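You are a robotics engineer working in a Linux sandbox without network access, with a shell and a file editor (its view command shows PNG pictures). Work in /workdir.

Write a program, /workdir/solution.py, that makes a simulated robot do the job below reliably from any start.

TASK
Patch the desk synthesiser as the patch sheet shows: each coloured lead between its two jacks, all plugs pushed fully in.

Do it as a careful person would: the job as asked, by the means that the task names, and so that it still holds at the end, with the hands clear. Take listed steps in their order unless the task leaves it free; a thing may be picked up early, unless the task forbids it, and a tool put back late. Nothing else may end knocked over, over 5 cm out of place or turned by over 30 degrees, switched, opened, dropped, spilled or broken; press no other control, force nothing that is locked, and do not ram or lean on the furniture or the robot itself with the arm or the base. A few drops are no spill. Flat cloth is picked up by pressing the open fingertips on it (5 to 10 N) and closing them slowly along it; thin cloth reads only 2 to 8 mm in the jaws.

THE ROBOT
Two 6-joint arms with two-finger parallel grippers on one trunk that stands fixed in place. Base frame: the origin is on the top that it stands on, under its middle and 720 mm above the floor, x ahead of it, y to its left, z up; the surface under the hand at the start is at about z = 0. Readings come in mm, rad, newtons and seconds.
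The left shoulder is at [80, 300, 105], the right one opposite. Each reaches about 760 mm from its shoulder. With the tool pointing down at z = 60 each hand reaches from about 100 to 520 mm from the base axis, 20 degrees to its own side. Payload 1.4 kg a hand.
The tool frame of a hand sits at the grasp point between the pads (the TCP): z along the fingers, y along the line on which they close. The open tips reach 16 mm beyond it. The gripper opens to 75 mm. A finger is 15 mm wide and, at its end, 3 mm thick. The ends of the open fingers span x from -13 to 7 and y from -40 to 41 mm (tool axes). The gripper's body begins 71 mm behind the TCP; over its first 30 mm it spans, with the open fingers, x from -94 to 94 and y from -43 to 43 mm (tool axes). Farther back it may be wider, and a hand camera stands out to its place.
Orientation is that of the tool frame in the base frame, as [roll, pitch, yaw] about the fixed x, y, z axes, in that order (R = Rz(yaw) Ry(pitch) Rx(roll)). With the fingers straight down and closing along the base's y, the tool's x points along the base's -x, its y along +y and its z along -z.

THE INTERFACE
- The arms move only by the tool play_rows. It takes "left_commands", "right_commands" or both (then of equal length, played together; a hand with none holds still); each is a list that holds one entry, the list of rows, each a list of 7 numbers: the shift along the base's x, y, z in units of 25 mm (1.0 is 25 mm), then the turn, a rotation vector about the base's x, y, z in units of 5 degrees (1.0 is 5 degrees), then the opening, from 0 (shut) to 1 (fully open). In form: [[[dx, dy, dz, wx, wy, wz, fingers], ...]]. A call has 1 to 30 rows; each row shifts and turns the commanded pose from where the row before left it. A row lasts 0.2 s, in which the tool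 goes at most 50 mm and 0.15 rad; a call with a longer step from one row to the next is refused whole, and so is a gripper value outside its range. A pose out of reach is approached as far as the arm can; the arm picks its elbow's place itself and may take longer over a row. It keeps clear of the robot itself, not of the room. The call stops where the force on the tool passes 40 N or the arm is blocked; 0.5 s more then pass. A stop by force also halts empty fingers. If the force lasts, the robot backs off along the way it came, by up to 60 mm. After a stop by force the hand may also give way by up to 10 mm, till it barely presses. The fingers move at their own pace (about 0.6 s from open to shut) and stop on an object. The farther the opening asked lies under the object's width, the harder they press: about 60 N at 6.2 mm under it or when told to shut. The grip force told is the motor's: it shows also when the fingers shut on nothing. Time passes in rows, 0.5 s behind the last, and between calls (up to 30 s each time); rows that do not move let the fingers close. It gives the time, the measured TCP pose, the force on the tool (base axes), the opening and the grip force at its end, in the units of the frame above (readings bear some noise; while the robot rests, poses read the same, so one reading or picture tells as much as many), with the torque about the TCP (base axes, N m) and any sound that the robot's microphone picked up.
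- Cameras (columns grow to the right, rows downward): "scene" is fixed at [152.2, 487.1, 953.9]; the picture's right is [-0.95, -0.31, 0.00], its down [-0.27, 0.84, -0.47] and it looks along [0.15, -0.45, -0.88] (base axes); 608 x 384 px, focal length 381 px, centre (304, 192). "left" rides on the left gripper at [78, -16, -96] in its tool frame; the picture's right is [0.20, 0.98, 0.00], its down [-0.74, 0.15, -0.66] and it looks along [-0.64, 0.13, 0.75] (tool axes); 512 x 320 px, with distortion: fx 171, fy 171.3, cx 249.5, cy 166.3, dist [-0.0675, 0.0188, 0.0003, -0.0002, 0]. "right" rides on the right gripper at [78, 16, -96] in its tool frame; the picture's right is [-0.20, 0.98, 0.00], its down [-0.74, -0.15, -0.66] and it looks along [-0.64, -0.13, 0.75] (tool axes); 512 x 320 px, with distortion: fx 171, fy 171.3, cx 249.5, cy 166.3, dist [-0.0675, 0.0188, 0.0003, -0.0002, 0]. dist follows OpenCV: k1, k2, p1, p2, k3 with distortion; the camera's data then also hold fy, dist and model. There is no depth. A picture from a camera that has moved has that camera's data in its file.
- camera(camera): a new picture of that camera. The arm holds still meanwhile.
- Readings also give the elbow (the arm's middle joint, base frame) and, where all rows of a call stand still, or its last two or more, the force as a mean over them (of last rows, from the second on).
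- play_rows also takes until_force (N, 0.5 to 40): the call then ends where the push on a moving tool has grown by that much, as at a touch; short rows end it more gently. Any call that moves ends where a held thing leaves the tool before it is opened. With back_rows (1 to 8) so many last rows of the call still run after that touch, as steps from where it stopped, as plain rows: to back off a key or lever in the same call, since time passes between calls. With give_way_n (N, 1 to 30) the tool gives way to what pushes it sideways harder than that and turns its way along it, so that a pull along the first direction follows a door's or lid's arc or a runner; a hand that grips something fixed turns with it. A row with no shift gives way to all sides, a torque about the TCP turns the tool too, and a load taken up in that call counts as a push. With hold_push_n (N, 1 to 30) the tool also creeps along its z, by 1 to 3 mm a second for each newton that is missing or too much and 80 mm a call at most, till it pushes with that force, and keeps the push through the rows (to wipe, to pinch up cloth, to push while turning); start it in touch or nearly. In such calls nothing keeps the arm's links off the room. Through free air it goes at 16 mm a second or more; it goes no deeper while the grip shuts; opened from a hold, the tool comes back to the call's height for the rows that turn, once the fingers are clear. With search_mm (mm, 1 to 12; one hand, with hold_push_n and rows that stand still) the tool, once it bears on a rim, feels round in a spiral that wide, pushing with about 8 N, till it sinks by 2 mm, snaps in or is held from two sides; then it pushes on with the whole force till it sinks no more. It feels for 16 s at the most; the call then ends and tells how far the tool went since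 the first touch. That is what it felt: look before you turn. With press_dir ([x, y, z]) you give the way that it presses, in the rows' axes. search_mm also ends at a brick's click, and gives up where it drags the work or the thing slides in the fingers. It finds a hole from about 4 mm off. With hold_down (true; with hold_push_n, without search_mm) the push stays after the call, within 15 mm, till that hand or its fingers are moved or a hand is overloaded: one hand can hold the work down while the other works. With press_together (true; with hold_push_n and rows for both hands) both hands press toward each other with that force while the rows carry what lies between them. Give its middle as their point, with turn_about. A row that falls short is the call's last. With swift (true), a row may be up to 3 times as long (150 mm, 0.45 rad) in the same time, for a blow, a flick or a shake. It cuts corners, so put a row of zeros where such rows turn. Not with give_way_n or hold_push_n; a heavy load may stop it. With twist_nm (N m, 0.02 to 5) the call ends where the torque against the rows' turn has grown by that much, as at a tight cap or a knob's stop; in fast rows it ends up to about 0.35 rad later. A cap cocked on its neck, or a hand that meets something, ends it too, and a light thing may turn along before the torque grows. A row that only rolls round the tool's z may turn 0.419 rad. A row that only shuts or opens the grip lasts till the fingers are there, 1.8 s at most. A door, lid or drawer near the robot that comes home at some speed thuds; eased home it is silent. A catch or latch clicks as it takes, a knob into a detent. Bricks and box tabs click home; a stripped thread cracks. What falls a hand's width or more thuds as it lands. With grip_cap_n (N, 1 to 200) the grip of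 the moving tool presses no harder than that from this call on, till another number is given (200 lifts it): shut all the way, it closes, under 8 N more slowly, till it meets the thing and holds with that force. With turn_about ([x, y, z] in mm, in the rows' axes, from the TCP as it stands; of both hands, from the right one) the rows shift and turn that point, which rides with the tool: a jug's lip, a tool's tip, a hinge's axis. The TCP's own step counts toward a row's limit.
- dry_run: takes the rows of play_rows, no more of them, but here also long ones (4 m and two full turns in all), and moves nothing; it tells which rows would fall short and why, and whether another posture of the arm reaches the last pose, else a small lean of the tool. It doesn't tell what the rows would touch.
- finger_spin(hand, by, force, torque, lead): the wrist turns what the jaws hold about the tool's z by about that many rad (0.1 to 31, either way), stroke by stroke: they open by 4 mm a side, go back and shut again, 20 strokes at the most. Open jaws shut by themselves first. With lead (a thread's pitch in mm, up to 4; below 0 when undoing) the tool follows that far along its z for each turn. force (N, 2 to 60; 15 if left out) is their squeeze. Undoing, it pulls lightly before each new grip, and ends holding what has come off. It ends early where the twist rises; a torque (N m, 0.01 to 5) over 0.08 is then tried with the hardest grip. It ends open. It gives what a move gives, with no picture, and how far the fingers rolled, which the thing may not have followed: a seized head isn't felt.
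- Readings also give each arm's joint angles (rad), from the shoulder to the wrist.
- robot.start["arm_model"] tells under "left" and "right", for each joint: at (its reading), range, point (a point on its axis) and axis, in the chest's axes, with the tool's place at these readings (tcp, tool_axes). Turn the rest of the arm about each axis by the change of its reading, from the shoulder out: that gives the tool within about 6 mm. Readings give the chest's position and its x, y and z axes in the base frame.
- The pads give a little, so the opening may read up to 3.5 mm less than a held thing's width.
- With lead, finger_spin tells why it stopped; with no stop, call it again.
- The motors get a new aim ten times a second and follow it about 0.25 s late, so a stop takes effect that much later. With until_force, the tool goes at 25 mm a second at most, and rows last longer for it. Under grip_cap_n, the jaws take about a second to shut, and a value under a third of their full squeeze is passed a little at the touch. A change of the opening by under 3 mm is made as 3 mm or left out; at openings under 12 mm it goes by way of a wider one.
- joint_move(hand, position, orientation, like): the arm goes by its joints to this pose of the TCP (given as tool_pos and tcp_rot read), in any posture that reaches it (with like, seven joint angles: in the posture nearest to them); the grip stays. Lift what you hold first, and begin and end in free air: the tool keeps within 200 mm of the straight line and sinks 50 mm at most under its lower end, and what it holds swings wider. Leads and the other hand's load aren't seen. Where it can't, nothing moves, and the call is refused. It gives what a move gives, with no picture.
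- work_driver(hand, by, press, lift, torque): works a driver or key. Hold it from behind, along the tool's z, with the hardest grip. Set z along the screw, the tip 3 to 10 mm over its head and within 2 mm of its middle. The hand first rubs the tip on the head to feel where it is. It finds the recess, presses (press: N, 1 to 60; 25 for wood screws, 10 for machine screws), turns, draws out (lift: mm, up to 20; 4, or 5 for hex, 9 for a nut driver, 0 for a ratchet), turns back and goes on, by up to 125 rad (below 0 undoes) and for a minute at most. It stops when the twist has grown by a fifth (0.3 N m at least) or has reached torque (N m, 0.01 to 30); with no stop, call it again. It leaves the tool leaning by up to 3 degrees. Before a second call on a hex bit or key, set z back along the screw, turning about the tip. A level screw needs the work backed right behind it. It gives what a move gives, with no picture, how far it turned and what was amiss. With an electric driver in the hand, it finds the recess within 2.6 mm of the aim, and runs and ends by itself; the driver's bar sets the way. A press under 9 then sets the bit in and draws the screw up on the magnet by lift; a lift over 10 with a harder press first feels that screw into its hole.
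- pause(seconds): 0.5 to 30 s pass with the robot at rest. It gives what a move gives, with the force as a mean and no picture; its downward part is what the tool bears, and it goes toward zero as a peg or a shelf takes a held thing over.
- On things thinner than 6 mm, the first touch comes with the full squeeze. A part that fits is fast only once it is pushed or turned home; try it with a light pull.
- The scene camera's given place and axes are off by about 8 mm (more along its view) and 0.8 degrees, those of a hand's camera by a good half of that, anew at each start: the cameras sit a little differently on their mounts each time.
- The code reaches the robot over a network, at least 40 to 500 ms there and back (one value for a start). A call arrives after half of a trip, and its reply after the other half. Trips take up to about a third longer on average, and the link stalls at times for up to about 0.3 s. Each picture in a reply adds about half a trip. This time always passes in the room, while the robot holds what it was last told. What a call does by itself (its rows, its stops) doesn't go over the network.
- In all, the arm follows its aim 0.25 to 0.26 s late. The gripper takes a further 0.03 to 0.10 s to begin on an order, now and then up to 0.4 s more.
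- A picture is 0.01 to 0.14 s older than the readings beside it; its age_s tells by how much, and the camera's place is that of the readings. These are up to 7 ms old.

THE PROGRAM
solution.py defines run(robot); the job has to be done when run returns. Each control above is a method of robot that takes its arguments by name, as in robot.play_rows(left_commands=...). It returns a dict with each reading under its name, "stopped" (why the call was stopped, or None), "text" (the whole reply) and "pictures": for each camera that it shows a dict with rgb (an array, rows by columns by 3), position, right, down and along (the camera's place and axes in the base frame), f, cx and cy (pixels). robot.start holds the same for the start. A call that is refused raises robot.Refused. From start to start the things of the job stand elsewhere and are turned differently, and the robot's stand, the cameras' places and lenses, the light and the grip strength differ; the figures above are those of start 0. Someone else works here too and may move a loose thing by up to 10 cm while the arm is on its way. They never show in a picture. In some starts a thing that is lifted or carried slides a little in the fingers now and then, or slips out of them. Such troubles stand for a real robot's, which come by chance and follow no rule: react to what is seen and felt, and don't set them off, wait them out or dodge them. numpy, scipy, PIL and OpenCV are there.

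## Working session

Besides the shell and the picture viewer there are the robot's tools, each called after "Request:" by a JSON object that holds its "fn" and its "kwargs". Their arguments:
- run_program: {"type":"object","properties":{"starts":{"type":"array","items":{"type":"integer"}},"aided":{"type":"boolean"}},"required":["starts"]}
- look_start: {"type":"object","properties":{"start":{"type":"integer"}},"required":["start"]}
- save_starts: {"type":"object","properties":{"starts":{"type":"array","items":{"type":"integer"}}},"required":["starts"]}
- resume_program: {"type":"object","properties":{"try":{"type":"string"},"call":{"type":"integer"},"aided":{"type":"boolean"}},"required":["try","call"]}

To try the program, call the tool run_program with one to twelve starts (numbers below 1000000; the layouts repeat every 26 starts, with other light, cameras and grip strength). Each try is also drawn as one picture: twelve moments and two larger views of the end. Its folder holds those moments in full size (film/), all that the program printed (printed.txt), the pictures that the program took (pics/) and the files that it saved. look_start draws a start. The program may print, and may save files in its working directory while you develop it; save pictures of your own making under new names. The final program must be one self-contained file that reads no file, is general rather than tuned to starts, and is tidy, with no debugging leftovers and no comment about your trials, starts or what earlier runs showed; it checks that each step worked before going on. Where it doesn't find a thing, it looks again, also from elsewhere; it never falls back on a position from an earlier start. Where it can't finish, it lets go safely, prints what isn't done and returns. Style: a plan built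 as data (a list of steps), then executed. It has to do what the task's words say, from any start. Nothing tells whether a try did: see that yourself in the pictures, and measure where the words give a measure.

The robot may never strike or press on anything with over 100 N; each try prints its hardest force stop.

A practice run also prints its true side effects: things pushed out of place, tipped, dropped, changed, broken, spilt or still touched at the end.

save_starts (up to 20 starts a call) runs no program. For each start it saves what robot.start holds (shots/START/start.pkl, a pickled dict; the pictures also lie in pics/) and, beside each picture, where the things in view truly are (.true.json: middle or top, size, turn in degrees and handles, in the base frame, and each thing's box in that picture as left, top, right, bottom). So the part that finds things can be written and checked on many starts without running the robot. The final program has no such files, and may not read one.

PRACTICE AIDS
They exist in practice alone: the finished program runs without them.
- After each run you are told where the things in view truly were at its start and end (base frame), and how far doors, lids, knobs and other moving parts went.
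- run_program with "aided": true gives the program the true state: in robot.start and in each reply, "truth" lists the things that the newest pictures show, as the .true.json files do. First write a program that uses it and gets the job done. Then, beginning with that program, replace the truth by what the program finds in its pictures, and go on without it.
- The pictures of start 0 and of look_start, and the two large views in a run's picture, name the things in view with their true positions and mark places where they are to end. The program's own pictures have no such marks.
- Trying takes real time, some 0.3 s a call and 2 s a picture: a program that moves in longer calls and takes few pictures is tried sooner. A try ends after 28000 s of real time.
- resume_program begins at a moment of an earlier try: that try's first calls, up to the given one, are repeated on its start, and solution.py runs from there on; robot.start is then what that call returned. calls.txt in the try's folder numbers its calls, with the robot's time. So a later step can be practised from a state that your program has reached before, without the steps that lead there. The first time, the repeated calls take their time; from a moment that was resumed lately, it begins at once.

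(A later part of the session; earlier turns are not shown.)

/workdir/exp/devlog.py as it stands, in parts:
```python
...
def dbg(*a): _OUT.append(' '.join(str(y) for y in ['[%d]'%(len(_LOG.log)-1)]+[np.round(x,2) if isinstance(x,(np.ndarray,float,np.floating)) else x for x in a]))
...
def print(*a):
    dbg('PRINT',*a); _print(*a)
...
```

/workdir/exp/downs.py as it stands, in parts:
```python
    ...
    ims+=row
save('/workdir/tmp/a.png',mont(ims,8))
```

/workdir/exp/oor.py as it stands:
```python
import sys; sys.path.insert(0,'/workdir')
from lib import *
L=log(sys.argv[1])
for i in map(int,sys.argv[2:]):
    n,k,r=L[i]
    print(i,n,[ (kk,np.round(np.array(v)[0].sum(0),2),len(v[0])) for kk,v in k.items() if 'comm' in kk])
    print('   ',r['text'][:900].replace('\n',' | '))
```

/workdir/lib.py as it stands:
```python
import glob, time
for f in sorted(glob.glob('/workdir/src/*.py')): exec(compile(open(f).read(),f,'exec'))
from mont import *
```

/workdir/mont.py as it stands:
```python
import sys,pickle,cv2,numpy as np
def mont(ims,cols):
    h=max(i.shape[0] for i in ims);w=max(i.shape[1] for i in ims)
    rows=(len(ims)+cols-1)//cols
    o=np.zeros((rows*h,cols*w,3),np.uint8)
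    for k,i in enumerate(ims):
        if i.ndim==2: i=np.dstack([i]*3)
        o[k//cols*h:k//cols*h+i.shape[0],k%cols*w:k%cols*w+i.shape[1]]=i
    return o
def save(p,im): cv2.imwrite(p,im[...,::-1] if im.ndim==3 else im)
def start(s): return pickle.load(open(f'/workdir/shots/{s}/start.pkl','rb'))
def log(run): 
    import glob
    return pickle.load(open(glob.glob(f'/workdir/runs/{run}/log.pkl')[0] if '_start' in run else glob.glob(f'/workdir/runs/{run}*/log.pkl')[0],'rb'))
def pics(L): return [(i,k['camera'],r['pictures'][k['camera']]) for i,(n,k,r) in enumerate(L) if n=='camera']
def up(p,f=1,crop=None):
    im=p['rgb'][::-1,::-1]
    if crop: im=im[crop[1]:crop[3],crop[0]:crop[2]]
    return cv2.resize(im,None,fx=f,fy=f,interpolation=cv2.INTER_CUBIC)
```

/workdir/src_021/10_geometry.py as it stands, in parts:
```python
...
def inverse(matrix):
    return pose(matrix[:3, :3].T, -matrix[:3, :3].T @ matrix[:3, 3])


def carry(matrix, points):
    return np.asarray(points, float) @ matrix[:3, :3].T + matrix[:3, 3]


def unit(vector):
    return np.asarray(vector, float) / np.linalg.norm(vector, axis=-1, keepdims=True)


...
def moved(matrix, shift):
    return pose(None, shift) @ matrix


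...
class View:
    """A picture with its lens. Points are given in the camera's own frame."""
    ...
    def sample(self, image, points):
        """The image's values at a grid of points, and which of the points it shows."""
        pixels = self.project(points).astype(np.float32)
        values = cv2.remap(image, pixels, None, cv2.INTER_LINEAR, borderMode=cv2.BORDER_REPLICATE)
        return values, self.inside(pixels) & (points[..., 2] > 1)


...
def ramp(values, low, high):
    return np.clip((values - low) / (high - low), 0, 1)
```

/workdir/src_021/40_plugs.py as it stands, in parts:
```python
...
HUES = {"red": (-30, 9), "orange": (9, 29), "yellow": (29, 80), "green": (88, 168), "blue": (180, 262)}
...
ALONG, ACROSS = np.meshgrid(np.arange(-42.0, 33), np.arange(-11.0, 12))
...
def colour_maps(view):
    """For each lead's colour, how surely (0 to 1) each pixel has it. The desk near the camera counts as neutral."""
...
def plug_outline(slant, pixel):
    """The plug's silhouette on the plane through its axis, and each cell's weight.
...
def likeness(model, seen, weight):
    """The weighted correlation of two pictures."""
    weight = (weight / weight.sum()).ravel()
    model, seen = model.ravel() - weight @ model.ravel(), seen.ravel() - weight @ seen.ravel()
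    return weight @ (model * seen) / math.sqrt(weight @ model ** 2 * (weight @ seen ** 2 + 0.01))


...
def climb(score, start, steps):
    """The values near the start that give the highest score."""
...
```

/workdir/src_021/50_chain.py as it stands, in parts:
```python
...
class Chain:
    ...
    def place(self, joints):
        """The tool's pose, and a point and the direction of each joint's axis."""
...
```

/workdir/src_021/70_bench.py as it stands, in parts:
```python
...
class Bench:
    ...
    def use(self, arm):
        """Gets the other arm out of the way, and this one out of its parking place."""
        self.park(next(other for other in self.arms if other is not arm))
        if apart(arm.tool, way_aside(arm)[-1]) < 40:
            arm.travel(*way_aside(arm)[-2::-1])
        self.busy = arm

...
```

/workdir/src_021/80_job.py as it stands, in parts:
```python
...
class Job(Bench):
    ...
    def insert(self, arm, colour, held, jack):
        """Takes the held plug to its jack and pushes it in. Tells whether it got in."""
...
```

```bash
cd /workdir; cat > exp/aims.py <<'E'
import sys,re; sys.path.insert(0,'/workdir')
from lib import *
np.set_printoptions(linewidth=220,suppress=True,precision=1)
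D=pickle.load(open('/workdir/tmp/holds.pkl','rb'))
rows=[]
cur=None
for s in D:
    if s['run'][:3] not in ('020','021'): continue
    if s['run']!=cur:
        cur=s['run']; txt=open('/workdir/runs/'+cur+'/dbg.txt').read().split('\n'); L=log(cur)
    k=next(j for j,l in enumerate(txt) if l.startswith('[%d] hold'%s['i']))
    seq=[];out=''
    for l in txt[k+1:]:
        n=[float(x) for x in re.findall(r'-?\d+\.?\d*',l)]
        if ' aimed ' in l:
            f=L[int(n[0])][2].get(s['side']+'_mean force') or L[int(n[0])][2][s['side']+'_wrist_force']
            seq.append('%5.1f/%4.1f'%(n[4],-f[0])); last=n[4:7]
        elif ' press ' in l and not out: out='P%5.1f %s'%(n[3],'SNAP' if 'snap' in l else '')
        elif ' stuck ' in l: out+=' stuck%.1f'%n[1]; break
        else: break
    e=s['true']-s['fit'][:3,3]
    if seq: rows.append((e[0],'%s %3d %s fit%s est%.1f %s z%.1f %s'%(cur[1:3]+cur[9:],s['i'],s['colour'][0],e,(s['true']-s['est'][:3,3])[0],' '.join(seq).ljust(66),last[2],out)))
for i,r in enumerate(sorted(rows)):
    if i%3==0 or 'SNAP' not in r[1]: print(r[1])
E
python3 exp/aims.py | cut -c1-170
```

```text
2025 352 o fit[-2.6  0.2  3.1] est1.3  -9.6/ 0.6  -6.7/ 0.9  -4.3/ 1.2   2.7/ 1.8   1.9/-0.5   2.0/-0.3  z0.6 P 19.2 SNAP
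204  81 y fit[-2.3 -0.1  1.4] est0.2  -9.1/-0.0  -6.5/-0.3  -3.2/ 1.2   1.4/ 1.5                        z-0.4 P 16.8  stuck10.8
2144 223 g fit[-2.2 -0.4  0.9] est-0.3  -9.8/-0.2  -7.8/ 1.3  -3.4/ 1.3   0.7/ 0.5   1.8/ 0.9             z0.1 P 19.1 SNAP
2144 292 o fit[-1.9 -0.4 -0.1] est-2.2  -8.2/ 0.4  -6.0/ 0.8  -4.7/ 1.1   0.6/ 1.3                        z-0.3 P 13.8  stuck10.9
2134  81 y fit[-1.9 -0.5 -0.1] est-1.4  -9.0/-0.5  -5.9/-0.1  -5.4/ 1.1   1.4/ 0.9                        z-0.6 P 19.8 SNAP
2131  56 y fit[-1.7  0.3 -0.3] est0.1  -9.4/-0.4  -7.5/ 1.6  -2.0/ 1.0  -0.4/ 1.3                        z0.3 P 18.1 SNAP
2136 403 o fit[-1.6  0.5 -0. ] est-0.9 -10.9/ 1.2  -7.0/ 1.4  -1.9/ 0.5   1.2/ 0.4                        z0.1 P 19.0 SNAP
2134 226 g fit[-1.4 -0.2  1.4] est-10.7 -11.8/ 1.7  -5.9/ 1.7  -2.6/ 1.2  -0.1/ 1.5                        z0.6 P 22.1 
2144  57 y fit[-1.4 -0.2  0.1] est1.6  -9.7/-0.5  -8.1/ 1.1  -3.1/ 1.6  -0.8/ 0.9                        z-0.5 P 18.3 SNAP
208 211 o fit[-1.3 -0.3 -0.3] est-1.6 -10.7/ 0.2  -6.4/ 0.6  -3.9/ 1.1   0.0/ 1.3                        z-0.3 P 27.5 
2020 188 o fit[-1.2 -0.5  1. ] est-0.7  -9.0/ 0.5  -6.8/ 1.4  -3.3/ 1.1   0.6/ 1.4                        z-0.1 P 17.9 SNAP
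2136 379 o fit[-1.   0.7  0.1] est-0.9 -10.5/ 0.6  -6.7/ 1.3  -1.5/ 1.4   1.5/ 0.8                        z0.8 P 18.7 SNAP
204 165 o fit[-0.9 -0.4  0.6] est-1.4  -9.6/-0.3  -7.0/ 0.6  -3.8/ 1.8   0.9/ 1.4                        z0.7 P 17.5 SNAP
2134  58 y fit[-0.8  0.   0.5] est-0.4  -9.9/-0.8  -7.3/ 2.2  -2.5/ 1.8   1.0/ 1.1                        z-0.3 P 17.0 SNAP
2022 265 o fit[-0.7  0.2 -0.1] est-1.2  -9.3/ 0.5  -9.0/ 0.8  -2.8/ 1.5   0.4/ 1.4                        z0.3 P 16.3 SNAP
2019 205 g fit[-0.7 -0.6 -0.4] est0.9  -9.8/ 0.3  -7.4/ 1.0  -2.7/ 2.2   0.1/ 1.4                        z0.1 P 13.6  stuck10.5
207 338 o fit[-0.6  0.   0.6] est-0.1  -7.1/-0.0  -7.7/ 1.1  -3.9/ 1.5   0.8/ 0.7                        z0.0 P 17.2 SNAP
200 253 o fit[-0.6 -0.1  0.4] est-0.9  -9.8/ 1.7  -7.1/ 1.4  -3.4/ 0.7   0.5/ 1.8                        z0.5 P 18.8 
2150 118 y fit[-0.5  0.3  1.2] est-0.1  -9.7/ 0.9  -6.7/ 2.6  -3.5/ 1.7  -0.3/ 0.9   1.2/ 1.9   1.9/ 1.5  z0.9 P  7.4  stuck0.1
2020 141 y fit[-0.5  0.4  1.1] est1.1  -9.9/ 0.1  -7.0/ 0.3  -2.7/ 1.1   0.4/ 0.7   1.7/ 0.8   1.9/ 0.2  z-0.8 P 15.2  stuck9.5
204 120 r fit[-0.5 -0.4  0.8] est-0.8  -9.3/-1.4  -8.9/ 1.8  -2.8/ 2.0   1.1/ 1.6                        z0.2 P 16.2 SNAP
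2020 460 b fit[-0.5  0.2  0.3] est-0.6 -10.4/ 0.7  -6.4/ 1.0  -3.4/ 1.4   0.2/ 1.5                        z0.5 P 17.4 SNAP
207 268 g fit[-0.4 -0.5  0.9] est-0.2  -8.8/-0.6  -7.1/ 1.6  -3.4/ 0.0  -1.5/ 1.2                        z0.0 P 19.3 SNAP
2144 108 b fit[-0.3  0.2  0.3] est0.2 -10.2/ 1.4  -6.9/ 1.4  -2.4/ 1.7   0.5/ 1.8                        z-0.5 P 17.1 SNAP
2016 273 o fit[-0.3  0.2 -0.2] est-1.6  -9.9/ 0.3  -7.7/ 1.5  -2.4/ 1.4   0.1/ 1.2                        z-0.3 P 15.8  stuck11.6
2134 451 o fit[-0.3  0.2 -0.4] est-0.4  -9.2/-2.0  -7.5/-0.5  -2.1/ 1.8  -0.8/ 2.8                        z-0.4 P 17.2 SNAP
2020 166 o fit[-0.2  0.3 -0.4] est-1.7  -9.4/ 0.3  -6.0/ 0.9  -4.3/ 1.1   0.6/ 0.4                        z0.4 P 21.6 SNAP
200 230 r fit[-0.2 -0.2  0.5] est-0.6 -11.3/ 1.3  -5.1/ 1.9  -4.1/ 0.8   1.1/ 1.3                        z0.0 P 16.6 SNAP
2019 114 y fit[-0.1  0.1 -0.3] est-1.2 -11.3/ 1.0  -6.7/ 1.2  -1.8/ 1.1   0.8/ 1.6                        z0.8 P 17.4 SNAP
2017 143 o fit[ 0.  -0.2  0. ] est-1.4  -9.0/ 0.2  -8.7/ 1.2  -1.3/ 1.8  -0.2/ 0.9                        z0.6 P 17.2 SNAP
2146 227 o fit[ 0.2 -0.2 -0.3] est-1.1 -10.2/-0.3  -7.5/ 1.7  -2.7/ 1.1  -0.2/ 1.5                        z-0.5 P 16.9 SNAP
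208 264 o fit[ 0.2 -0.5 -0.4] est-0.2 -10.0/-1.4  -8.1/ 1.3  -3.5/ 1.7   0.6/ 1.8                        z0.7 P 26.9 
2133 108 r fit[ 0.3 -0.2 -0.1] est1.3  -9.3/ 0.7  -7.1/ 0.5  -4.1/ 0.8   1.3/ 1.3                        z1.0 P 16.3 SNAP
207  86 y fit[0.4 0.5 0.7] est-0.1 -10.9/ 0.7  -4.0/ 0.2  -3.9/ 1.4   0.1/ 0.6                        z-0.4 P 20.0 SNAP
2144  81 y fit[ 0.4 -0.3  0.3] est-0.2 -11.1/-1.1  -6.8/ 1.2  -4.0/ 0.2   0.4/ 2.2   1.6/ 1.3             z-0.0 P 14.0  stuck8.6
2019 159 r fit[ 0.5 -0.1  1. ] est1.0 -11.0/ 1.6  -5.8/ 1.5  -3.2/ 1.6  -0.5/ 2.4   1.3/ 1.8             z-0.7 P 16.8 SNAP
2149 350 o fit[0.6 0.5 0.5] est-1.0 -10.3/ 1.7  -5.8/ 1.1  -3.2/ 0.4   0.8/ 0.7                        z0.7 P 18.6 
2134 284 g fit[ 0.6 -0.3 -0.1] est0.5  -8.2/-1.8  -8.5/ 0.1  -2.9/ 1.6  -0.1/ 1.4                        z-0.1 P 15.9 SNAP
2144 176 r fit[ 0.7 -0.   1.1] est0.0  -9.6/ 0.7  -6.1/ 1.3  -3.3/ 1.7  -0.4/ 1.6                        z-0.0 P 15.8 SNAP
2150 272 g fit[ 0.8  0.  -0.5] est-0.7 -11.5/-1.1  -5.0/ 1.4  -2.6/ 0.6   0.2/ 1.9   1.1/ 2.9             z0.2 P 17.4 SNAP
204 261 b fit[0.9 0.2 1. ] est2.4  -9.1/-0.6  -8.7/ 1.1  -3.0/ 1.7   0.3/ 1.1                        z-0.6 P 15.3 SNAP
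2020 107 y fit[ 0.9  0.4 -0.1] est0.3 -10.0/ 0.3  -6.6/ 1.3  -1.9/ 1.5  -0.1/ 0.4                        z0.1 P 15.8 SNAP
2133 345 o fit[ 1.   0.1 -0.2] est-0.6  -8.1/ 0.3  -6.7/ 0.1  -3.4/ 1.0   0.7/ 1.4                        z0.9 P 15.8 SNAP
2146 183 y fit[ 1.  -0.3  0.9] est-1.1 -10.1/-0.4  -8.1/ 0.8  -3.4/ 0.5   0.6/ 1.0   1.0/ 0.3             z-0.8 P 14.8  stuck7.6
2150 365 r fit[ 1.  -0.5  1.4] est1.4 -11.7/ 1.0  -5.2/ 2.1  -3.3/ 1.0  -1.0/ 2.0   1.2/ 2.0             z-0.6 P 25.7 SNAP
2150 152 b fit[ 1.1 -0.2  0.9] est1.0 -11.4/ 0.8  -5.7/ 1.3  -2.9/ 1.5   0.6/ 1.4                        z0.7 P 13.0 SNAP
207 188 r fit[1.1 0.4 0.7] est1.8  -9.1/ 0.1  -8.3/ 1.3  -4.0/ 1.3   0.6/ 1.8   0.9/ 0.9             z-1.1 P 15.4 SNAP
207 109 r fit[ 1.1  0.3 -0.7] est2.2  -9.3/ 0.5  -6.8/ 1.2  -4.5/ 1.6  -0.6/ 0.9  -0.6/ 2.4  -0.5/ 1.2  z-1.6 P  2.3  stuck-1.4
2138  91 b fit[ 1.1 -0.1  0.4] est0.9 -10.6/ 1.7  -5.5/ 0.6  -2.1/ 2.0   0.3/ 1.4                        z-0.3 P 14.9 SNAP
2010 331 y fit[1.1 0.6 0.2] est1.5 -11.1/ 1.3  -5.4/ 1.1  -2.8/ 0.4  -0.3/ 1.5   1.6/ 0.2   1.6/-1.0  z-2.7 P  6.7  stuck-1.1
2016 330 y fit[1.3 0.  0.8] est0.1  -9.3/-0.0  -8.3/ 1.6  -2.4/-0.3  -0.5/ 1.4                        z0.4 P 17.0 SNAP
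2022 139 y fit[1.3 0.1 0.8] est0.9 -11.1/ 1.2  -4.1/ 0.9  -2.7/ 0.6  -0.9/ 1.3                        z-0.0 P 19.0 SNAP
2128 166 r fit[ 1.4 -0.4 -0.1] est0.4  -9.5/ 0.9  -6.6/ 1.4  -3.9/ 2.3  -0.3/ 1.6                        z-0.8 P 17.0 SNAP
208 156 g fit[ 1.4 -0.3  0.1] est1.7 -10.8/ 0.6  -6.3/ 0.9  -3.8/ 1.8   0.7/ 2.1                        z0.2 P 17.2 SNAP
207 147 r fit[1.4 0.6 0.5] est-0.1 -10.2/ 1.0  -6.4/ 0.7  -2.6/-0.6   1.2/ 0.5   0.9/ 0.9             z1.0 
207 291 g fit[ 1.5 -0.2 -0.1] est0.3  -9.8/ 1.4  -6.9/ 0.8  -2.5/ 1.1  -0.1/ 1.0                        z0.6 P 15.0 SNAP
2022  76 b fit[ 1.5 -0.3 -0.7] est0.8 -10.0/ 0.8  -7.5/ 0.3  -2.9/ 1.1   0.2/ 2.5                        z-0.4 P 14.7  stuck10.2
2128 322 g fit[ 1.6 -0.3  0.4] est1.2  -9.2/-0.1  -5.9/ 0.7  -4.1/ 1.9   0.6/ 2.7                        z0.8 P 11.3  stuck8.5
2131 229 g fit[ 1.6 -0.   0. ] est2.0  -9.9/ 1.1  -6.3/ 0.1  -5.2/ 1.2   0.9/ 1.6                        z0.2 P 15.7 SNAP
2138 291 r fit[ 1.7 -0.4  0. ] est-0.7 -11.7/ 1.0  -5.3/ 0.5  -3.5/ 1.7   0.3/ 2.4                        z-0.4 P 19.7 SNAP
2134 474 o fit[1.7 0.4 0.7] est-1.2  -9.8/-0.3  -8.7/ 1.6  -2.9/ 1.8  -1.1/ 2.4                        z-0.4 P 15.2 SNAP
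2150 342 g fit[ 1.8  0.3 -0.5] est2.3 -10.4/ 0.5  -6.5/ 1.1  -3.4/ 0.1   0.4/ 2.2                        z0.1 P 14.5 SNAP
2144 131 b fit[1.9 0.5 0.2] est1.0 -10.1/ 1.1  -6.7/ 0.2  -4.3/ 0.8   0.1/ 1.9   0.3/ 2.2             z0.3 P 16.3 SNAP
2020 505 g fit[ 2.  -0.  -0.3] est0.7  -9.0/ 0.7  -6.9/ 1.1  -3.4/-0.1  -0.6/ 1.9                        z0.3 P 14.8 SNAP
2131 129 b fit[ 2.1 -0.4 -0.1] est1.2 -10.6/-0.6  -7.6/ 1.4  -2.7/ 0.8  -1.4/ 2.0  -1.1/ 1.9  -1.0/ 1.7  z-2.1 P  1.9  stuck-2.0
2013  81 b fit[ 2.1 -0.7  1.6] est-0.6 -10.1/ 0.4  -6.1/ 0.2  -4.1/ 0.8   0.5/ 0.4   0.5/ 1.7   0.5/ 2.1  z-1.0 P 14.7 SNAP
2013 246 o fit[ 2.1 -0.5 -0.5] est0.4 -11.2/ 0.6  -4.8/ 1.2  -3.5/ 1.0   0.0/ 2.1                        z-0.7 P 15.9 SNAP
2138 140 y fit[ 2.3  0.6 -1. ] est2.0  -9.2/ 0.3  -7.3/ 1.9  -2.2/ 2.2  -1.4/ 0.5  -1.2/ 0.4  -1.0/ 0.2  z-1.3 P  6.5  stuck-1.7
2017 197 y fit[ 2.3  0.5 -0.1] est1.4  -9.8/ 0.1  -6.6/ 1.7  -3.7/ 1.6  -1.0/ 2.5                        z-0.4 P 14.6 SNAP
2020  84 r fit[ 2.4 -0.4  0.3] est1.0 -10.1/ 1.7  -5.4/ 1.7  -3.7/ 1.8  -1.1/ 2.5                        z-0.7 P 14.8 SNAP
2133 137 r fit[2.6 0.6 1.2] est-0.5 -10.2/ 1.0  -6.8/ 1.0  -2.1/-0.3   0.5/ 0.3                        z0.5 P 18.3  stuck9.4
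208 317 o fit[ 2.7 -0.9 -0.9] est0.8  -8.3/ 0.2  -7.8/ 2.5  -4.0/ 1.7  -1.0/ 3.2                        z0.2 P 27.2 
2020  53 r fit[ 2.7 -0.2 -0.3] est1.1 -10.7/ 0.4  -6.8/ 0.7  -2.4/ 1.1  -1.3/ 2.6                        z-0.2 P  2.5  stuck-1.6
208 353 o fit[2.8 0.3 0.1] est0.1  -8.3/-0.7  -8.2/ 1.6  -3.1/ 1.9  -1.4/ 1.6                        z-0.3 P 13.0 SNAP
2133  84 y fit[ 3.1  0.8 -0.5] est0.0 -10.0/ 0.7  -6.8/ 1.5  -3.5/ 0.8  -1.4/ 2.2                        z-0.1 P 16.5 SNAP
2150  60 y fit[ 3.3 -0.7 -1.9] est3.0  -9.3/ 0.1  -7.4/ 1.7  -3.6/ 1.1  -2.7/ 1.2                        z-0.9 P  2.3  stuck-2.3
2146  89 b fit[ 3.3 -0.8  0.7] est-0.0 -11.6/ 1.0  -6.1/ 1.6  -3.4/-0.0   0.2/ 1.5   0.3/ 1.3   0.5/ 1.9  z-0.5 P 15.2 SNAP
2149 149 g fit[ 3.3 -0.4 -0.9] est4.2  -8.6/-1.5  -7.6/ 1.2  -3.7/ 1.6  -3.6/ 1.7  -3.3/ 2.3  -3.1/ 2.4  z-2.2 P  4.5  stuck-1.3
2149  55 b fit[ 3.4  0.2 -0.1] est0.1 -10.1/ 2.1  -5.1/ 0.7  -3.7/ 1.4  -0.8/ 1.9                        z0.0 P 13.8 SNAP
2136 149 y fit[ 3.6  0.5 -1.3] est2.4 -12.3/ 0.9  -6.4/ 1.1  -4.0/ 2.0  -3.4/ 2.0                        z-0.8 P  2.3  stuck-1.9
2010  90 r fit[ 3.6  0.3 -0.2] est-0.8 -12.4/ 1.3  -6.1/ 1.8  -2.7/ 1.1  -2.3/ 3.5                        z-0.3 P 12.8 SNAP
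2138 206 g fit[ 3.9  0.8 -1.4] est4.4 -10.2/ 1.4  -6.0/ 1.8  -3.9/ 0.7  -3.6/ 2.1  -3.5/ 3.4  -3.2/ 2.5  z-1.6 P  1.6  stuck-2.3
2150 452 o fit[ 4.  -0.3 -1.9] est3.6  -9.3/-0.4  -7.7/ 0.8  -3.2/ 2.3  -1.4/ 2.2  -1.3/ 4.0  -1.0/ 4.4  z0.7 P 15.1 SNAP
208 506 g fit[ 4.1 -0.1 -0.3] est1.7  -9.4/ 0.6  -7.5/ 2.0  -3.4/ 2.0  -2.9/ 2.8  -2.8/ 2.1  -2.6/ 2.3  z-2.4 P  0.8  stuck-3.5
2025 104 b fit[ 4.2 -0.6  0.2] est0.9 -12.5/ 1.6  -6.0/ 0.9  -3.0/ 1.3  -2.2/ 3.3                        z-0.5 P 12.3 SNAP
2133 243 b fit[ 4.3  0.  -1.3] est4.7 -10.6/ 1.0  -6.7/ 0.1  -4.0/ 2.2  -3.9/ 2.7  -3.7/ 3.7  -3.4/ 3.6  z-2.0 P -0.1  stuck-3.7
204 187 o fit[ 4.4 -0.5 -2.1] est4.0 -10.1/ 0.9  -5.8/ 0.5  -3.7/ 2.4  -3.6/ 2.3  -3.2/ 3.8  -3.0/ 3.3  z-1.5 P  3.2  stuck-3.1
2134 161 g fit[ 4.4 -0.3 -1.9] est5.4  -9.9/-0.6  -6.9/ 0.9  -4.1/ 2.3  -3.8/ 2.2  -3.5/ 4.1  -3.4/ 3.8  z-2.2 P 26.4 
2025 146 r fit[4.5 0.3 1. ] est-0.6 -12.5/ 2.2  -4.2/ 0.6  -4.0/ 1.2  -2.1/ 4.3  -1.8/ 2.9             z-0.8 P 17.3 SNAP
2151 463 g fit[ 4.6 -0.  -1.8] est5.3  -8.9/ 0.8  -6.8/ 0.0  -4.7/ 2.2  -4.3/ 3.7  -4.0/ 5.0  -3.8/ 5.3  z-2.4 P 16.4 
2151 424 o fit[ 4.7  0.1 -1.6] est5.3  -8.9/ 0.0  -7.2/ 1.3  -3.4/ 2.0  -3.2/ 2.3  -2.7/ 3.6  -2.4/ 2.9  z-2.7 P  4.2  stuck-2.1
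2134 498 r fit[ 4.7  0.2 -1.4] est4.1  -9.4/-0.6  -7.5/ 0.5  -4.1/ 3.5  -3.6/ 3.8                        z0.5 P 23.3 
208 398 r fit[ 4.8  0.3 -0.1] est0.8 -10.7/ 0.6  -5.5/ 1.6  -2.5/ 1.6  -1.5/ 2.8                        z-0.2 P  9.7  stuck5.6
2149 316 r fit[ 4.8  0.4 -1.5] est3.3 -10.4/ 0.3  -7.4/ 2.2  -4.3/ 2.5  -4.0/ 2.8  -3.6/ 3.0  -3.3/ 2.9  z-1.8 P  3.1  stuck-3.1
2149 215 r fit[ 4.8 -0.4 -0.3] est0.1 -11.4/ 1.5  -4.5/ 0.6  -3.6/ 2.1  -3.6/ 3.6  -3.1/ 2.6  -3.1/ 2.9  z-3.4 P 11.5 
2019  55 b fit[ 5.   0.2 -1. ] est3.9 -10.8/ 0.7  -7.1/ 2.1  -4.2/ 1.7  -4.0/ 4.2                        z0.2 P 12.1 SNAP
2131 346 o fit[ 5.  -0.1 -1.9] est4.8 -10.2/-0.1  -5.8/ 1.9  -3.7/ 2.8  -3.7/ 4.4  -3.1/ 6.2  -3.0/ 5.3  z1.6 P  6.8 
2149 274 r fit[5.1 0.2 0.8] est1.0 -12.6/ 1.5  -6.1/ 1.7  -2.3/ 1.8  -2.0/ 3.0                        z-0.5 P 15.4 SNAP
2151 243 b fit[ 5.4 -0.2  0.9] est-0.4 -10.2/ 0.7  -6.3/ 1.1  -5.3/ 1.3  -4.9/ 3.5                        z-0.7 P  5.3  stuck1.2
2151  57 y fit[ 5.4  0.1 -1.6] est6.5  -9.8/ 0.1  -7.0/ 0.1  -4.9/ 2.2  -4.8/ 1.9  -4.0/ 3.3  -3.6/ 4.9  z-2.5 P  1.6  stuck-2.7
2131 161 b fit[ 5.4 -0.4 -1.9] est6.8  -9.0/ 0.2  -7.4/ 1.6  -4.5/ 1.0  -4.3/ 2.3                        z-0.9 P -0.5  stuck-5.3
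2138  68 b fit[ 5.5 -0.7 -0.9] est2.7 -11.6/ 2.3  -6.1/ 0.5  -4.1/ 2.4  -3.7/ 4.4                        z0.5 P 10.9 SNAP
2134 128 b fit[ 5.5 -0.1 -1.7] est4.4  -9.5/-0.2  -7.3/ 0.8  -5.2/ 2.6  -4.8/ 3.9  -4.5/ 2.9  -3.8/ 3.8  z-3.0 P  1.9  stuck-3.9
2017 165 o fit[ 5.8 -0.2 -2.3] est6.1  -9.9/-1.3  -7.8/ 1.1  -4.9/ 2.3  -4.4/ 2.2  -4.0/ 4.6  -3.9/ 3.9  z-3.3 P  3.8  stuck-2.2
2025 126 b fit[ 5.8 -0.1 -0.8] est1.6  -9.9/ 1.6  -6.5/ 0.3  -3.3/ 2.4  -3.0/ 2.9                        z0.7 P 10.9 SNAP
2131  79 y fit[ 5.8  0.8 -2.5] est6.5  -9.9/ 1.6  -6.3/ 2.5  -3.5/ 1.5  -3.0/ 1.1                        z-0.8 P  2.5  stuck-4.1
2150 189 b fit[ 5.9 -0.6 -1.5] est5.2  -9.9/ 0.9  -7.1/ 0.1  -5.0/ 2.6  -5.0/ 3.8  -4.6/ 3.6  -4.7/ 5.0  z-2.6 P  0.2  stuck-3.4
2134 535 r fit[ 6.  -0.5 -2.3] est6.2  -9.2/-0.6  -8.1/-0.5  -3.7/ 1.9  -3.1/ 3.5  -2.6/ 5.2  -2.4/ 4.0  z1.2 P  7.0  stuck1.4
207  57 y fit[ 6.1 -0.1 -1.7] est3.9 -10.9/ 1.3  -5.0/ 0.1  -5.0/ 0.8  -4.4/ 3.3                        z-0.7 P  0.1  stuck-5.1
208 102 b fit[ 6.1 -0.5 -1.8] est3.5  -9.3/-0.2  -7.2/ 0.9  -6.1/ 2.6  -5.7/ 4.5  -4.9/ 5.7  -4.7/ 3.4  z-3.1 P  1.9  stuck-4.7
2016 221 g fit[ 6.2 -0.2 -1.8] est7.8  -9.0/-0.4  -7.6/ 0.3  -4.6/ 1.1  -4.3/ 3.6  -4.2/ 2.8  -3.8/ 4.3  z-2.2 P  1.1  stuck-4.4
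2010 301 y fit[ 6.3  0.1 -2.2] est6.7 -10.5/ 0.5  -8.3/ 1.1  -4.0/ 1.7  -3.7/ 2.6                        z-0.3 P  2.4  stuck-3.3
2025 169 r fit[ 6.3 -0.   0.6] est1.2 -11.4/ 1.6  -5.5/ 1.7  -4.5/ 2.5  -3.9/ 4.8                        z-0.3 P  9.6 SNAP
2136 671 r fit[ 6.6  0.3 -2.1] est0.7 -11.3/ 2.8  -6.4/ 2.7  -6.3/ 2.5  -5.6/ 5.1  -5.2/ 4.7  -5.4/ 6.2  z-3.8 
2019  77 b fit[ 6.7  0.3 -1.7] est6.0 -10.0/ 0.3  -8.1/ 1.5  -5.1/ 2.8  -4.8/ 2.2                        z-0.8 P -1.7  stuck-6.0
200 169 g fit[ 7.  -0.1 -2. ] est7.8  -9.9/-0.1  -9.0/ 0.7  -5.4/ 2.3  -5.1/ 3.0  -4.4/ 4.2  -4.2/ 4.7  z-2.4 P  1.2  stuck-4.0
207 209 b fit[ 7.3  0.1 -1.7] est9.0  -9.7/ 0.7  -6.3/ 0.8  -6.1/ 2.2  -5.6/ 3.3  -5.2/ 4.2  -4.9/ 4.1  z-2.7 P  1.3  stuck-4.3
2138 314 r fit[ 7.7  0.1 -0.8] est5.8  -8.6/ 0.1  -8.0/ 2.2  -7.4/ 1.6  -6.9/ 4.5  -6.5/ 4.3  -6.3/ 4.9  z-4.1 P  2.5 
2016  97 r fit[ 8.   0.3 -1.6] est9.0 -10.1/ 1.0  -7.8/ 1.7  -6.3/ 2.8  -5.7/ 4.2  -5.4/ 4.8  -5.1/ 2.9  z-2.7 P 20.3 
2136 785 b fit[ 8.4 -0.1  0.4] est1.1 -11.6/ 1.6  -6.9/ 0.3  -6.8/ 1.4  -6.4/ 5.0  -6.4/ 4.2  -6.1/ 4.5  z-4.0 P -2.7  stuck-7.1
2136  92 b fit[10.2  0.3  0.4] est3.9 -11.5/ 2.4  -9.3/ 2.9  -8.6/ 5.5  -8.2/ 7.3  -8.0/10.8  -7.7/12.4  z-1.1 
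2151 114 b fit[12.1  0.2 -1.8] est6.3 -12.2/ 2.2 -11.0/ 2.4 -10.6/ 3.9  -9.9/ 6.9  -9.4/ 6.4  -9.0/ 9.9  z-4.1 
2136 245 r fit[13.3  0.2 -1.4] est5.3 -13.9/ 2.3 -13.7/ 3.2 -13.2/ 5.7 -12.4/ 7.4 -11.6/ 8.6 -10.8/ 9.6  z-5.8 
```

```bash
cd /workdir; cat > exp/holds5.py <<'E'
import sys,re; sys.path.insert(0,'/workdir')
from lib import *
np.set_printoptions(linewidth=220,suppress=True,precision=2)
D=[s for s in pickle.load(open('/workdir/tmp/holds.pkl','rb')) if abs(s['tilt']-90)<3.5 and abs(s['yaw'])<4]
def match(view,image,hidden,place,front):
    centre, axis = place[:3, 3], place[:3, 0]
    sight = unit(centre)
    side = np.cross(axis, sight)
    sine = max(np.linalg.norm(side), 0.3)
    pixel = np.linalg.norm(centre) * sight[2] ** 1.3 / view.focal[0] if sight[2] > 0.2 else 3
    model, weight = plug_outline(round(20 * math.sqrt(1 - sine ** 2) / sine) / 20, max(round(4 * pixel), 2) / 4)
    points = centre + ALONG[..., None] * axis + ACROSS[..., None] * unit(side)
    seen, shown = view.sample(image, points)
    covered = view.sample(hidden, points)[0]
    weight = weight * (1 - 0.7 * covered)*(1-ramp(ALONG,front-4,front+4))
    return likeness(model, seen, weight)
res={}
for s in D:
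    view=View(s['pic']); maps=colour_maps(view); im=maps[s['colour']]; oth=np.maximum(np.minimum(sum(maps.values()),1)-im,0)
    local=inverse(s['mount'])@s['held']; upw=np.cross(unit(local[:3,3]),local[:3,1])
    true=carry(inverse(s['cam']),s['true']); t=(true-local[:3,3])@upw
    res.setdefault('none',[]).append((s['colour'],t,1,t))
    for front in (60,8,0,-8,-14):
        f=lambda v: match(view,im,oth,moved(local,v@[upw,local[:3,1]]),front)
        v=climb(lambda v:f(v)-0.003*np.sum((v/[3,.7])**2),np.zeros(2),(1.5,1))
        res.setdefault(front,[]).append((s['colour'],t-v[0],f(v),t))
pickle.dump(res,open('/workdir/tmp/h5.pkl','wb'))
for k,R in res.items():
    print(k,' '.join('%s %.2f±%.2f(%.2f)'%(c[0],np.median([r[1] for r in R if r[0]==c]),np.std([r[1] for r in R if r[0]==c]),np.median([r[2] for r in R if r[0]==c])) for c in HUES),'p95 %.2f'%np.percentile([abs(r[1]) for r in R],95),'score p2 %.2f'%np.percentile([r[2] for r in R],2))
E
time python3 exp/holds5.py
```

```text
none r 0.65±0.80(1.00) o 0.04±0.73(1.00) y 0.54±0.83(1.00) g 0.71±1.24(1.00) b 0.78±1.32(1.00) p95 2.62 score p2 1.00
60 r 0.98±0.85(0.85) o 0.12±0.53(0.88) y 0.34±0.60(0.87) g 0.38±1.04(0.85) b 1.24±0.96(0.83) p95 2.38 score p2 0.74
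8 r 1.37±0.63(0.90) o 0.87±0.53(0.92) y 1.03±0.51(0.92) g 0.70±0.63(0.89) b 0.94±0.80(0.88) p95 2.12 score p2 0.79
0 r 0.71±0.49(0.94) o 0.46±0.49(0.95) y 0.51±0.46(0.95) g 0.24±0.51(0.93) b 0.40±0.50(0.92) p95 1.24 score p2 0.85
-8 r 0.12±0.48(0.96) o -0.03±0.51(0.96) y 0.02±0.49(0.96) g -0.33±0.50(0.95) b -0.28±0.48(0.94) p95 1.05 score p2 0.88
-14 r -0.04±0.54(0.96) o -0.12±0.59(0.96) y -0.13±0.54(0.96) g -0.62±0.62(0.96) b -0.62±0.59(0.95) p95 1.38 score p2 0.90
real	0m29.291s
user	0m28.856s
sys	0m0.717s
```

```bash
cd /workdir; cat > exp/holds6.py <<'E'
exec(open('/workdir/exp/holds5.py').read().split('res={}')[0])
R=[]
for s in D:
    view=View(s['pic']); maps=colour_maps(view); im=maps[s['colour']]; oth=np.maximum(np.minimum(sum(maps.values()),1)-im,0)
    local=inverse(s['mount'])@s['held']; upw=np.cross(unit(local[:3,3]),local[:3,1])
    f=lambda v: match(view,im,oth,moved(local,v@[upw,local[:3,1]]),-6)
    v=climb(lambda v:f(v)-0.003*np.sum((v/[3,.7])**2),np.zeros(2),(1.5,1))
    e=s['true']-s['est'][:3,3]
    R.append((v[0],v[1],*e,f(v),upw@local[:3,0],int(s['run'][:3])))
R=np.array(R); np.save('/workdir/tmp/h6.npy',R)
import matplotlib; matplotlib.use('Agg'); import matplotlib.pyplot as plt
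fig,ax=plt.subplots(1,3,figsize=(16,6)); R=R[R[:,7]>=20]
ax[0].scatter(R[:,2],R[:,4],c=R[:,0],cmap='jet',s=14); ax[0].set_xlabel('x err'); ax[0].set_ylabel('z err')
ax[1].scatter(R[:,0],R[:,4],c=R[:,2],cmap='jet',s=14); ax[1].set_xlabel('perp'); ax[1].set_ylabel('z err')
ax[2].scatter(R[:,0],R[:,2],c=R[:,4],cmap='jet',s=14); ax[2].set_xlabel('perp'); ax[2].set_ylabel('x err')
for a in ax: a.grid()
plt.tight_layout(); plt.savefig('/workdir/tmp/a.png',dpi=80)
print(np.percentile(R[:,6],[0,50,100]),np.percentile(R[:,5],[0,2,50]),np.percentile(R[:,1],[0,2,50,98,100]))
E
python3 exp/holds6.py
```

```text
Traceback (most recent call last):
  File "/workdir/exp/holds6.py", line 11, in <module>
    import matplotlib; matplotlib.use('Agg'); import matplotlib.pyplot as plt
    ^^^^^^^^^^^^^^^^^
ModuleNotFoundError: No module named 'matplotlib'
```

```bash
cd /workdir; cat > exp/holds7.py <<'E'
import numpy as np,cv2
R=np.load('/workdir/tmp/h6.npy'); R=R[R[:,7]>=20]
def sc(x,y,c,xr,yr,t):
    im=np.full((500,500,3),255,np.uint8)
    P=lambda a,b:(int((a-xr[0])/(xr[1]-xr[0])*500),int(500-(b-yr[0])/(yr[1]-yr[0])*500))
    for a in range(xr[0],xr[1]): cv2.line(im,P(a,yr[0]),P(a,yr[1]),(0,0,0) if a==0 else (220,220,220))
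    for b in range(yr[0],yr[1]): cv2.line(im,P(xr[0],b),P(xr[1],b),(0,0,0) if b==0 else (220,220,220))
    col=cv2.applyColorMap((np.clip(c,0,1)*255).astype(np.uint8)[:,None],cv2.COLORMAP_JET)[:,0]
    for a,b,k in zip(x,y,col): cv2.circle(im,P(a,b),3,tuple(map(int,k)),-1)
    cv2.putText(im,t,(5,15),0,.5,(0,0,0)); return im
cv2.imwrite('/workdir/tmp/a.png',np.hstack([sc(R[:,2],R[:,4],R[:,0]/4+.5,(-4,10),(-4,4),'x err, z err'),sc(R[:,0],R[:,4],R[:,2]/10+.3,(-3,4),(-4,4),'perp, z err'),sc(R[:,0],R[:,2],R[:,4]/5+.5,(-3,4),(-4,10),'perp, x err')]))
print(len(R),np.percentile(R[:,6],[0,50,100]),np.percentile(R[:,5],[0,2,50]),np.percentile(R[:,1],[0,2,50,98,100]))
A=np.c_[np.ones(len(R)),R[:,0],R[:,2]]; c=np.linalg.lstsq(A,R[:,4],rcond=None)[0]; print(c,np.std(R[:,4]-A@c))
n=R[R[:,2]-R[:,0]/R[:,6]<2.5]; A=np.c_[np.ones(len(n)),n[:,0]]; c=np.linalg.lstsq(A,n[:,4],rcond=None)[0]; print(len(n),c,np.std(n[:,4]-A@c),np.std(n[:,4]))
E
python3 exp/holds7.py
```

```text
243 [0.3898819  0.4212285  0.53709432] [0.49528709 0.89751516 0.95418292] [-1.22412109 -0.88298172  0.09628296  0.8632373   1.44775391]
[ 0.08703634  0.74852579 -0.42629393] 0.5175045038398527
219 [0.10327943 0.02871068] 0.7373893178000874 0.737712848596585
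```

View /workdir/tmp/a.png

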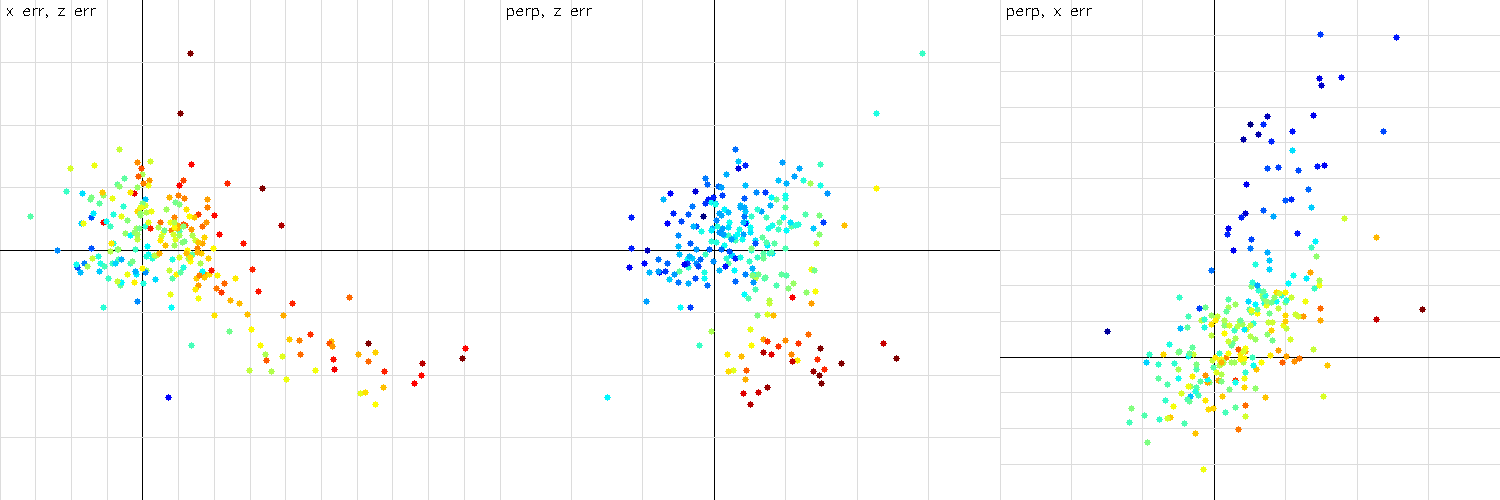

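```bash
cd /workdir; cat > exp/slid.py <<'E'
import sys,glob; sys.path.insert(0,'/workdir')
from lib import *
for d in sorted(g for a in sys.argv[1:] for g in glob.glob(f'/workdir/runs/{a}*')):
    L=log(d.split('/')[-1]); S=[(i,np.array([*t['centre'][:2],t['yaw']])) for i,(n,k,r) in enumerate(L) for t in r.get('truth') or [] if t['name']=='desk synthesiser']
    steps=[(b[0],np.round(b[1]-a[1]).astype(int).tolist()) for a,b in zip(S,S[1:]) if np.abs(b[1]-a[1]).max()>2.5]
    print(d.split('/')[-1],S[0][1],S[-1][1]-S[0][1],steps)
E
python3 exp/slid.py 020 021 | cut -c1-250; python3 exp/oor.py 021_start36 132 215 217 232 | cut -c1-1500; python3 - <<'E'
import sys; sys.path.insert(0,'/workdir')
from lib import *
L=log('021_start36')
for i in (215,217,232,772,832,833): print(i,L[i][2]['text'].split('\n')[-3:],L[i][2]['left_tool_pos'])
E
```

```text
020_start0 [415.  -2. -94.] [ 6. -1.  2.] [(258, [3, 0, 1])]
020_start10 [ 409.  102. -100.] [0. 0. 0.] []
020_start13 [350.  -2. -90.] [ 2. -1.  0.] []
020_start16 [397. -12. -90.] [19. -1. -2.] [(104, [12, 0, -4]), (281, [3, -1, 1])]
020_start17 [419.  -9. -83.] [ 4.  1. -1.] [(248, [3, 0, -1])]
020_start19 [434.  12. -93.] [2. 0. 0.] []
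020_start20 [371. -18. -92.] [ 5. -1.  2.] [(171, [3, 0, 1])]
020_start22 [394.   4. -88.] [ 2.  0. -1.] []
020_start25 [ 408.  -52. -101.] [5. 0. 0.] [(152, [3, 0, -1])]
020_start4 [390.  14. -91.] [2. 0. 0.] []
020_start7 [351. 106. -87.] [3. 0. 1.] []
020_start8 [439.   6. -89.] [ 14. -44.  13.] [(175, [-19, 8, -7]), (190, [-34, -33, -1]), (216, [8, -3, 2]), (230, [3, -2, 1]), (231, [7, -2, 3]), (244, [3, -1, 1]), (245, [7, -2, 2]), (269, [8, -2, 2]), (283, [3, -1, 1]), (284, [8, -1, 3]), (297, [5
021_start28 [452.  38. -91.] [2. 0. 0.] []
021_start31 [415.  -9. -95.] [ 6. -1.  1.] []
021_start33 [351. 106. -87.] [8. 0. 1.] [(282, [3, -1, 1])]
021_start34 [439.   6. -89.] [27. -3.  4.] [(168, [10, -2, 4]), (176, [5, -1, 2]), (231, [10, -1, 3]), (309, [-6, 0, -1]), (503, [8, 1, -2])]
021_start36 [ 409.  102. -100.] [ 7. 13. -6.] [(252, [21, -4, -7]), (721, [-13, -1, 4]), (868, [-4, 18, -2])]
021_start38 [422.  48. -89.] [ 8.  0. -1.] [(321, [3, 0, 0])]
021_start44 [403. -63. -96.] [3. 0. 1.] []
021_start46 [371. -18. -92.] [ 5.  1. -1.] [(192, [3, 1, -1])]
021_start48 [394.   4. -88.] [1. 0. 0.] []
021_start49 [ 407. -104.  -98.] [16. -3.  0.] [(222, [7, -1, -2]), (355, [3, -1, 1]), (357, [3, -1, 1])]
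021_start50 [419.  57. -87.] [ 8.  1. -1.] [(371, [6, 2, -2])]
021_start51 [ 408.  -52. -101.] [ 6. -1.  2.] [(470, [3, 0, 1])]
132 play_rows [('left_commands', array([ 0.72, -0.2 ,  1.07, -0.35, -1.14,  0.2 ,  0.  ]), 6)]
    clock: 286.1 | left_tool_pos: [326.2, 127.4, 72.4] | left_tcp_rot: [-3.127, 0.625, 2.983] | left_wrist_force: [-2.7, 1.6, 1.4] | left_mean force: [-2.64, 1.06, 1.77] | left_moment: [-0.01, 0.07, -0.01] | left_opening: 10.3 | left_grip_force: 56.2 | left_joint angles: [0.663, -0.157, 0.0, 2.25, 0.478, 1.845, 0.419] | left_elbow: [43.1, 313.0, 365.9] | right_tool_pos: [169.9, -552.5, 301.8] | right_tcp_rot: [-3.115, 0.637, 1.876] | right_wrist_force: [-0.8, -0.4, -0.7] | right_mean force: [-0.16, 0.18, -0.66] | right_moment: [0.0, 0.04, 0.01] | right_opening: 74.9 | right_grip_force: 0.1 | right_joint angles: [-1.11, -0.183, 0.0, 1.323, 1.374, 1.688, 0.126] | right_elbow: [47.9, -274.9, 365.0] | left joints allow a turn about the tool's z of: [2.618, -1.571] | chest position: [0.0, -0.0, 105.0] | chest axes: [[1.0, 0.0, 0.0], [0.0, 1.0, 0.0], [0.0, 0.0, 1.0]] | stops so far: 1
215 play_rows [('left_commands', array([-0.76, -0.1 , -2.07,  0.78, -0.1 , -0.36,  3.36]), 9)]
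    clock: 455.7 | left_tool_pos: [152.0, -247.7, 48.1] | left_tcp_rot: [-3.142, 0.529, 1.467] | left_wrist_force: [-1.2, 4.6, -0.6] | left_moment: [0.01, 0.02, -0.02] | left_opening: 28.3 | left_grip_force: 0.1 | left_joint angles: [1.381, 0.878, 0.0, 0.913, 0.841, 1.424, -0.255] | left_elbow: [102.0, 81.0, 274.0] | left hand out of reach, approached as far as the arm can: row 7 (row 7: the arm would meet the other arm; short by 8.0 mm and 0.017 rad) | right_tool_pos: [170.2, -554.7, 301.6] | right_tcp_rot: [-3.114, 0.633, 1.883] | right_wrist_force: [-0.3, -0.3, -1.1] | right_moment: [-0.04, -0.03, 0.01] | right_opening: 75.0 | right_grip_force: 0.0 | right_joint angles: [-1.112, -0.175, 0.0, 1.316, 1.375, 1.686, 0.119] | right_elbow: [48.9, -277.1, 365.0] | left joints allow a turn about the tool's z of: [0.0, -2.269] | chest position: [0.0, -0.0, 105.0] | chest axes: [[1.0, 0.0, 0.0], [0.0, 1.0, 0.0], [0.0, 0.0, 1.0]] | stops so
217 play_rows [('left_commands', array([-0.42, -0.79, -1.17, -0.18, -2.4 ,  0.11,  1.87]), 5)]
    clock: 459.0 | left_tool_pos: [151.7, -238.2, 120.9] | left_tcp_rot: [2.978, 0.515, 1.395] | left_wrist_force: [0.2, 1.5, 0.0] | left_moment: [0.0, 0.02, 0.0] | left_opening: 28.3 | left_grip_force: 0.1 | left_joint angles: [1.424, 0.838, 0.0, 0.703, 1.063, 1.571, -0.279] | left_elbow: [90.9, 85.9, 282.0] | left hand out of reach, approached as far as the arm can: row 2 (row 2: the arm would meet the other arm; short by 7.0 mm and 0.07 rad) | right_tool_pos: [170.1, -554.7, 301.6] | right_tcp_rot: [-3.114, 0.633, 1.883] | right_wrist_force: [-0.3, 0.0, -1.2] | right_moment: [-0.01, -0.02, 0.04] | right_opening: 75.0 | right_grip_force: 0.0 | right_joint angles: [-1.112, -0.175, 0.0, 1.316, 1.375, 1.686, 0.119] | right_elbow: [48.9, -277.1, 365.0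] | left joints allow a turn about the tool's z of: [0.0, -2.443] | chest position: [0.0, -0.0, 105.0] | chest axes: [[1.0, 0.0, 0.0], [0.0, 1.0, 0.0], [0.0, 0.0, 1.0]] | stops so far: 1
232 play_rows [('left_commands', array([-2.21, -0.19,  0.7 , -0.12, -0.06, -0.12,  0.  ]), 9)]
    clock: 499.8 | left_tool_pos: [112.8, -193.9, 35.4] | left_tcp_rot: [-3.14, 0.4, 1.578] | left_wrist_force: [1.2, -1.9, -0.8] | left_moment: [0.0, 0.01, -0.02] | left_opening: 2.9 | left_grip_force: 56.1 | left_joint angles: [1.459, 0.719, 0.0, 1.211, 0.815, 1.529, -0.096] | left_elbow: [82.0, 106.9, 304.0] | left hand out of reach, approached as far as the arm can: row 7 (row 7: the arm would meet the robot's body; short by 12.0 mm and 0.0 rad) | right_tool_pos: [169.4, -551.6, 298.5] | right_tcp_rot: [-3.112, 0.632, 1.883] | right_wrist_force: [0.2, 0.9, -0.6] | right_moment: [0.0, -0.03, 0.01] | right_opening: 75.0 | right_grip_force: 0.1 | right_joint angles: [-1.108, -0.188, 0.0, 1.34, 1.368, 1.689, 0.122] | right_elbow: [47.0, -273.9, 363.8] | left joints allow a turn about the tool's z of: [0.0, -2.094] | chest position: [0.0, -0.0, 105.0] | chest axes: [[1.0, 0.0, 0.0], [0.0, 1.0, 0.0], [0.0, 0.0, 1.0]] | stops so far: 1
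215 ['chest position: [0.0, -0.0, 105.0]', 'chest axes: [[1.0, 0.0, 0.0], [0.0, 1.0, 0.0], [0.0, 0.0, 1.0]]', 'stops so far: 1'] [152.0, -247.7, 48.1]
217 ['chest position: [0.0, -0.0, 105.0]', 'chest axes: [[1.0, 0.0, 0.0], [0.0, 1.0, 0.0], [0.0, 0.0, 1.0]]', 'stops so far: 1'] [151.7, -238.2, 120.9]
232 ['chest position: [0.0, -0.0, 105.0]', 'chest axes: [[1.0, 0.0, 0.0], [0.0, 1.0, 0.0], [0.0, 0.0, 1.0]]', 'stops so far: 1'] [112.8, -193.9, 35.4]
772 ['chest position: [0.0, -0.0, 105.0]', 'chest axes: [[1.0, 0.0, 0.0], [0.0, 1.0, 0.0], [0.0, 0.0, 1.0]]', 'stops so far: 3'] [109.4, -217.2, 122.8]
832 ['chest position: [0.0, -0.0, 105.0]', 'chest axes: [[1.0, 0.0, 0.0], [0.0, 1.0, 0.0], [0.0, 0.0, 1.0]]', 'stops so far: 3'] [125.5, -231.0, 96.8]
833 ['chest position: [0.0, -0.0, 105.0]', 'chest axes: [[1.0, 0.0, 0.0], [0.0, 1.0, 0.0], [0.0, 0.0, 1.0]]', 'stops so far: 3'] [124.5, -230.9, 96.4]
```

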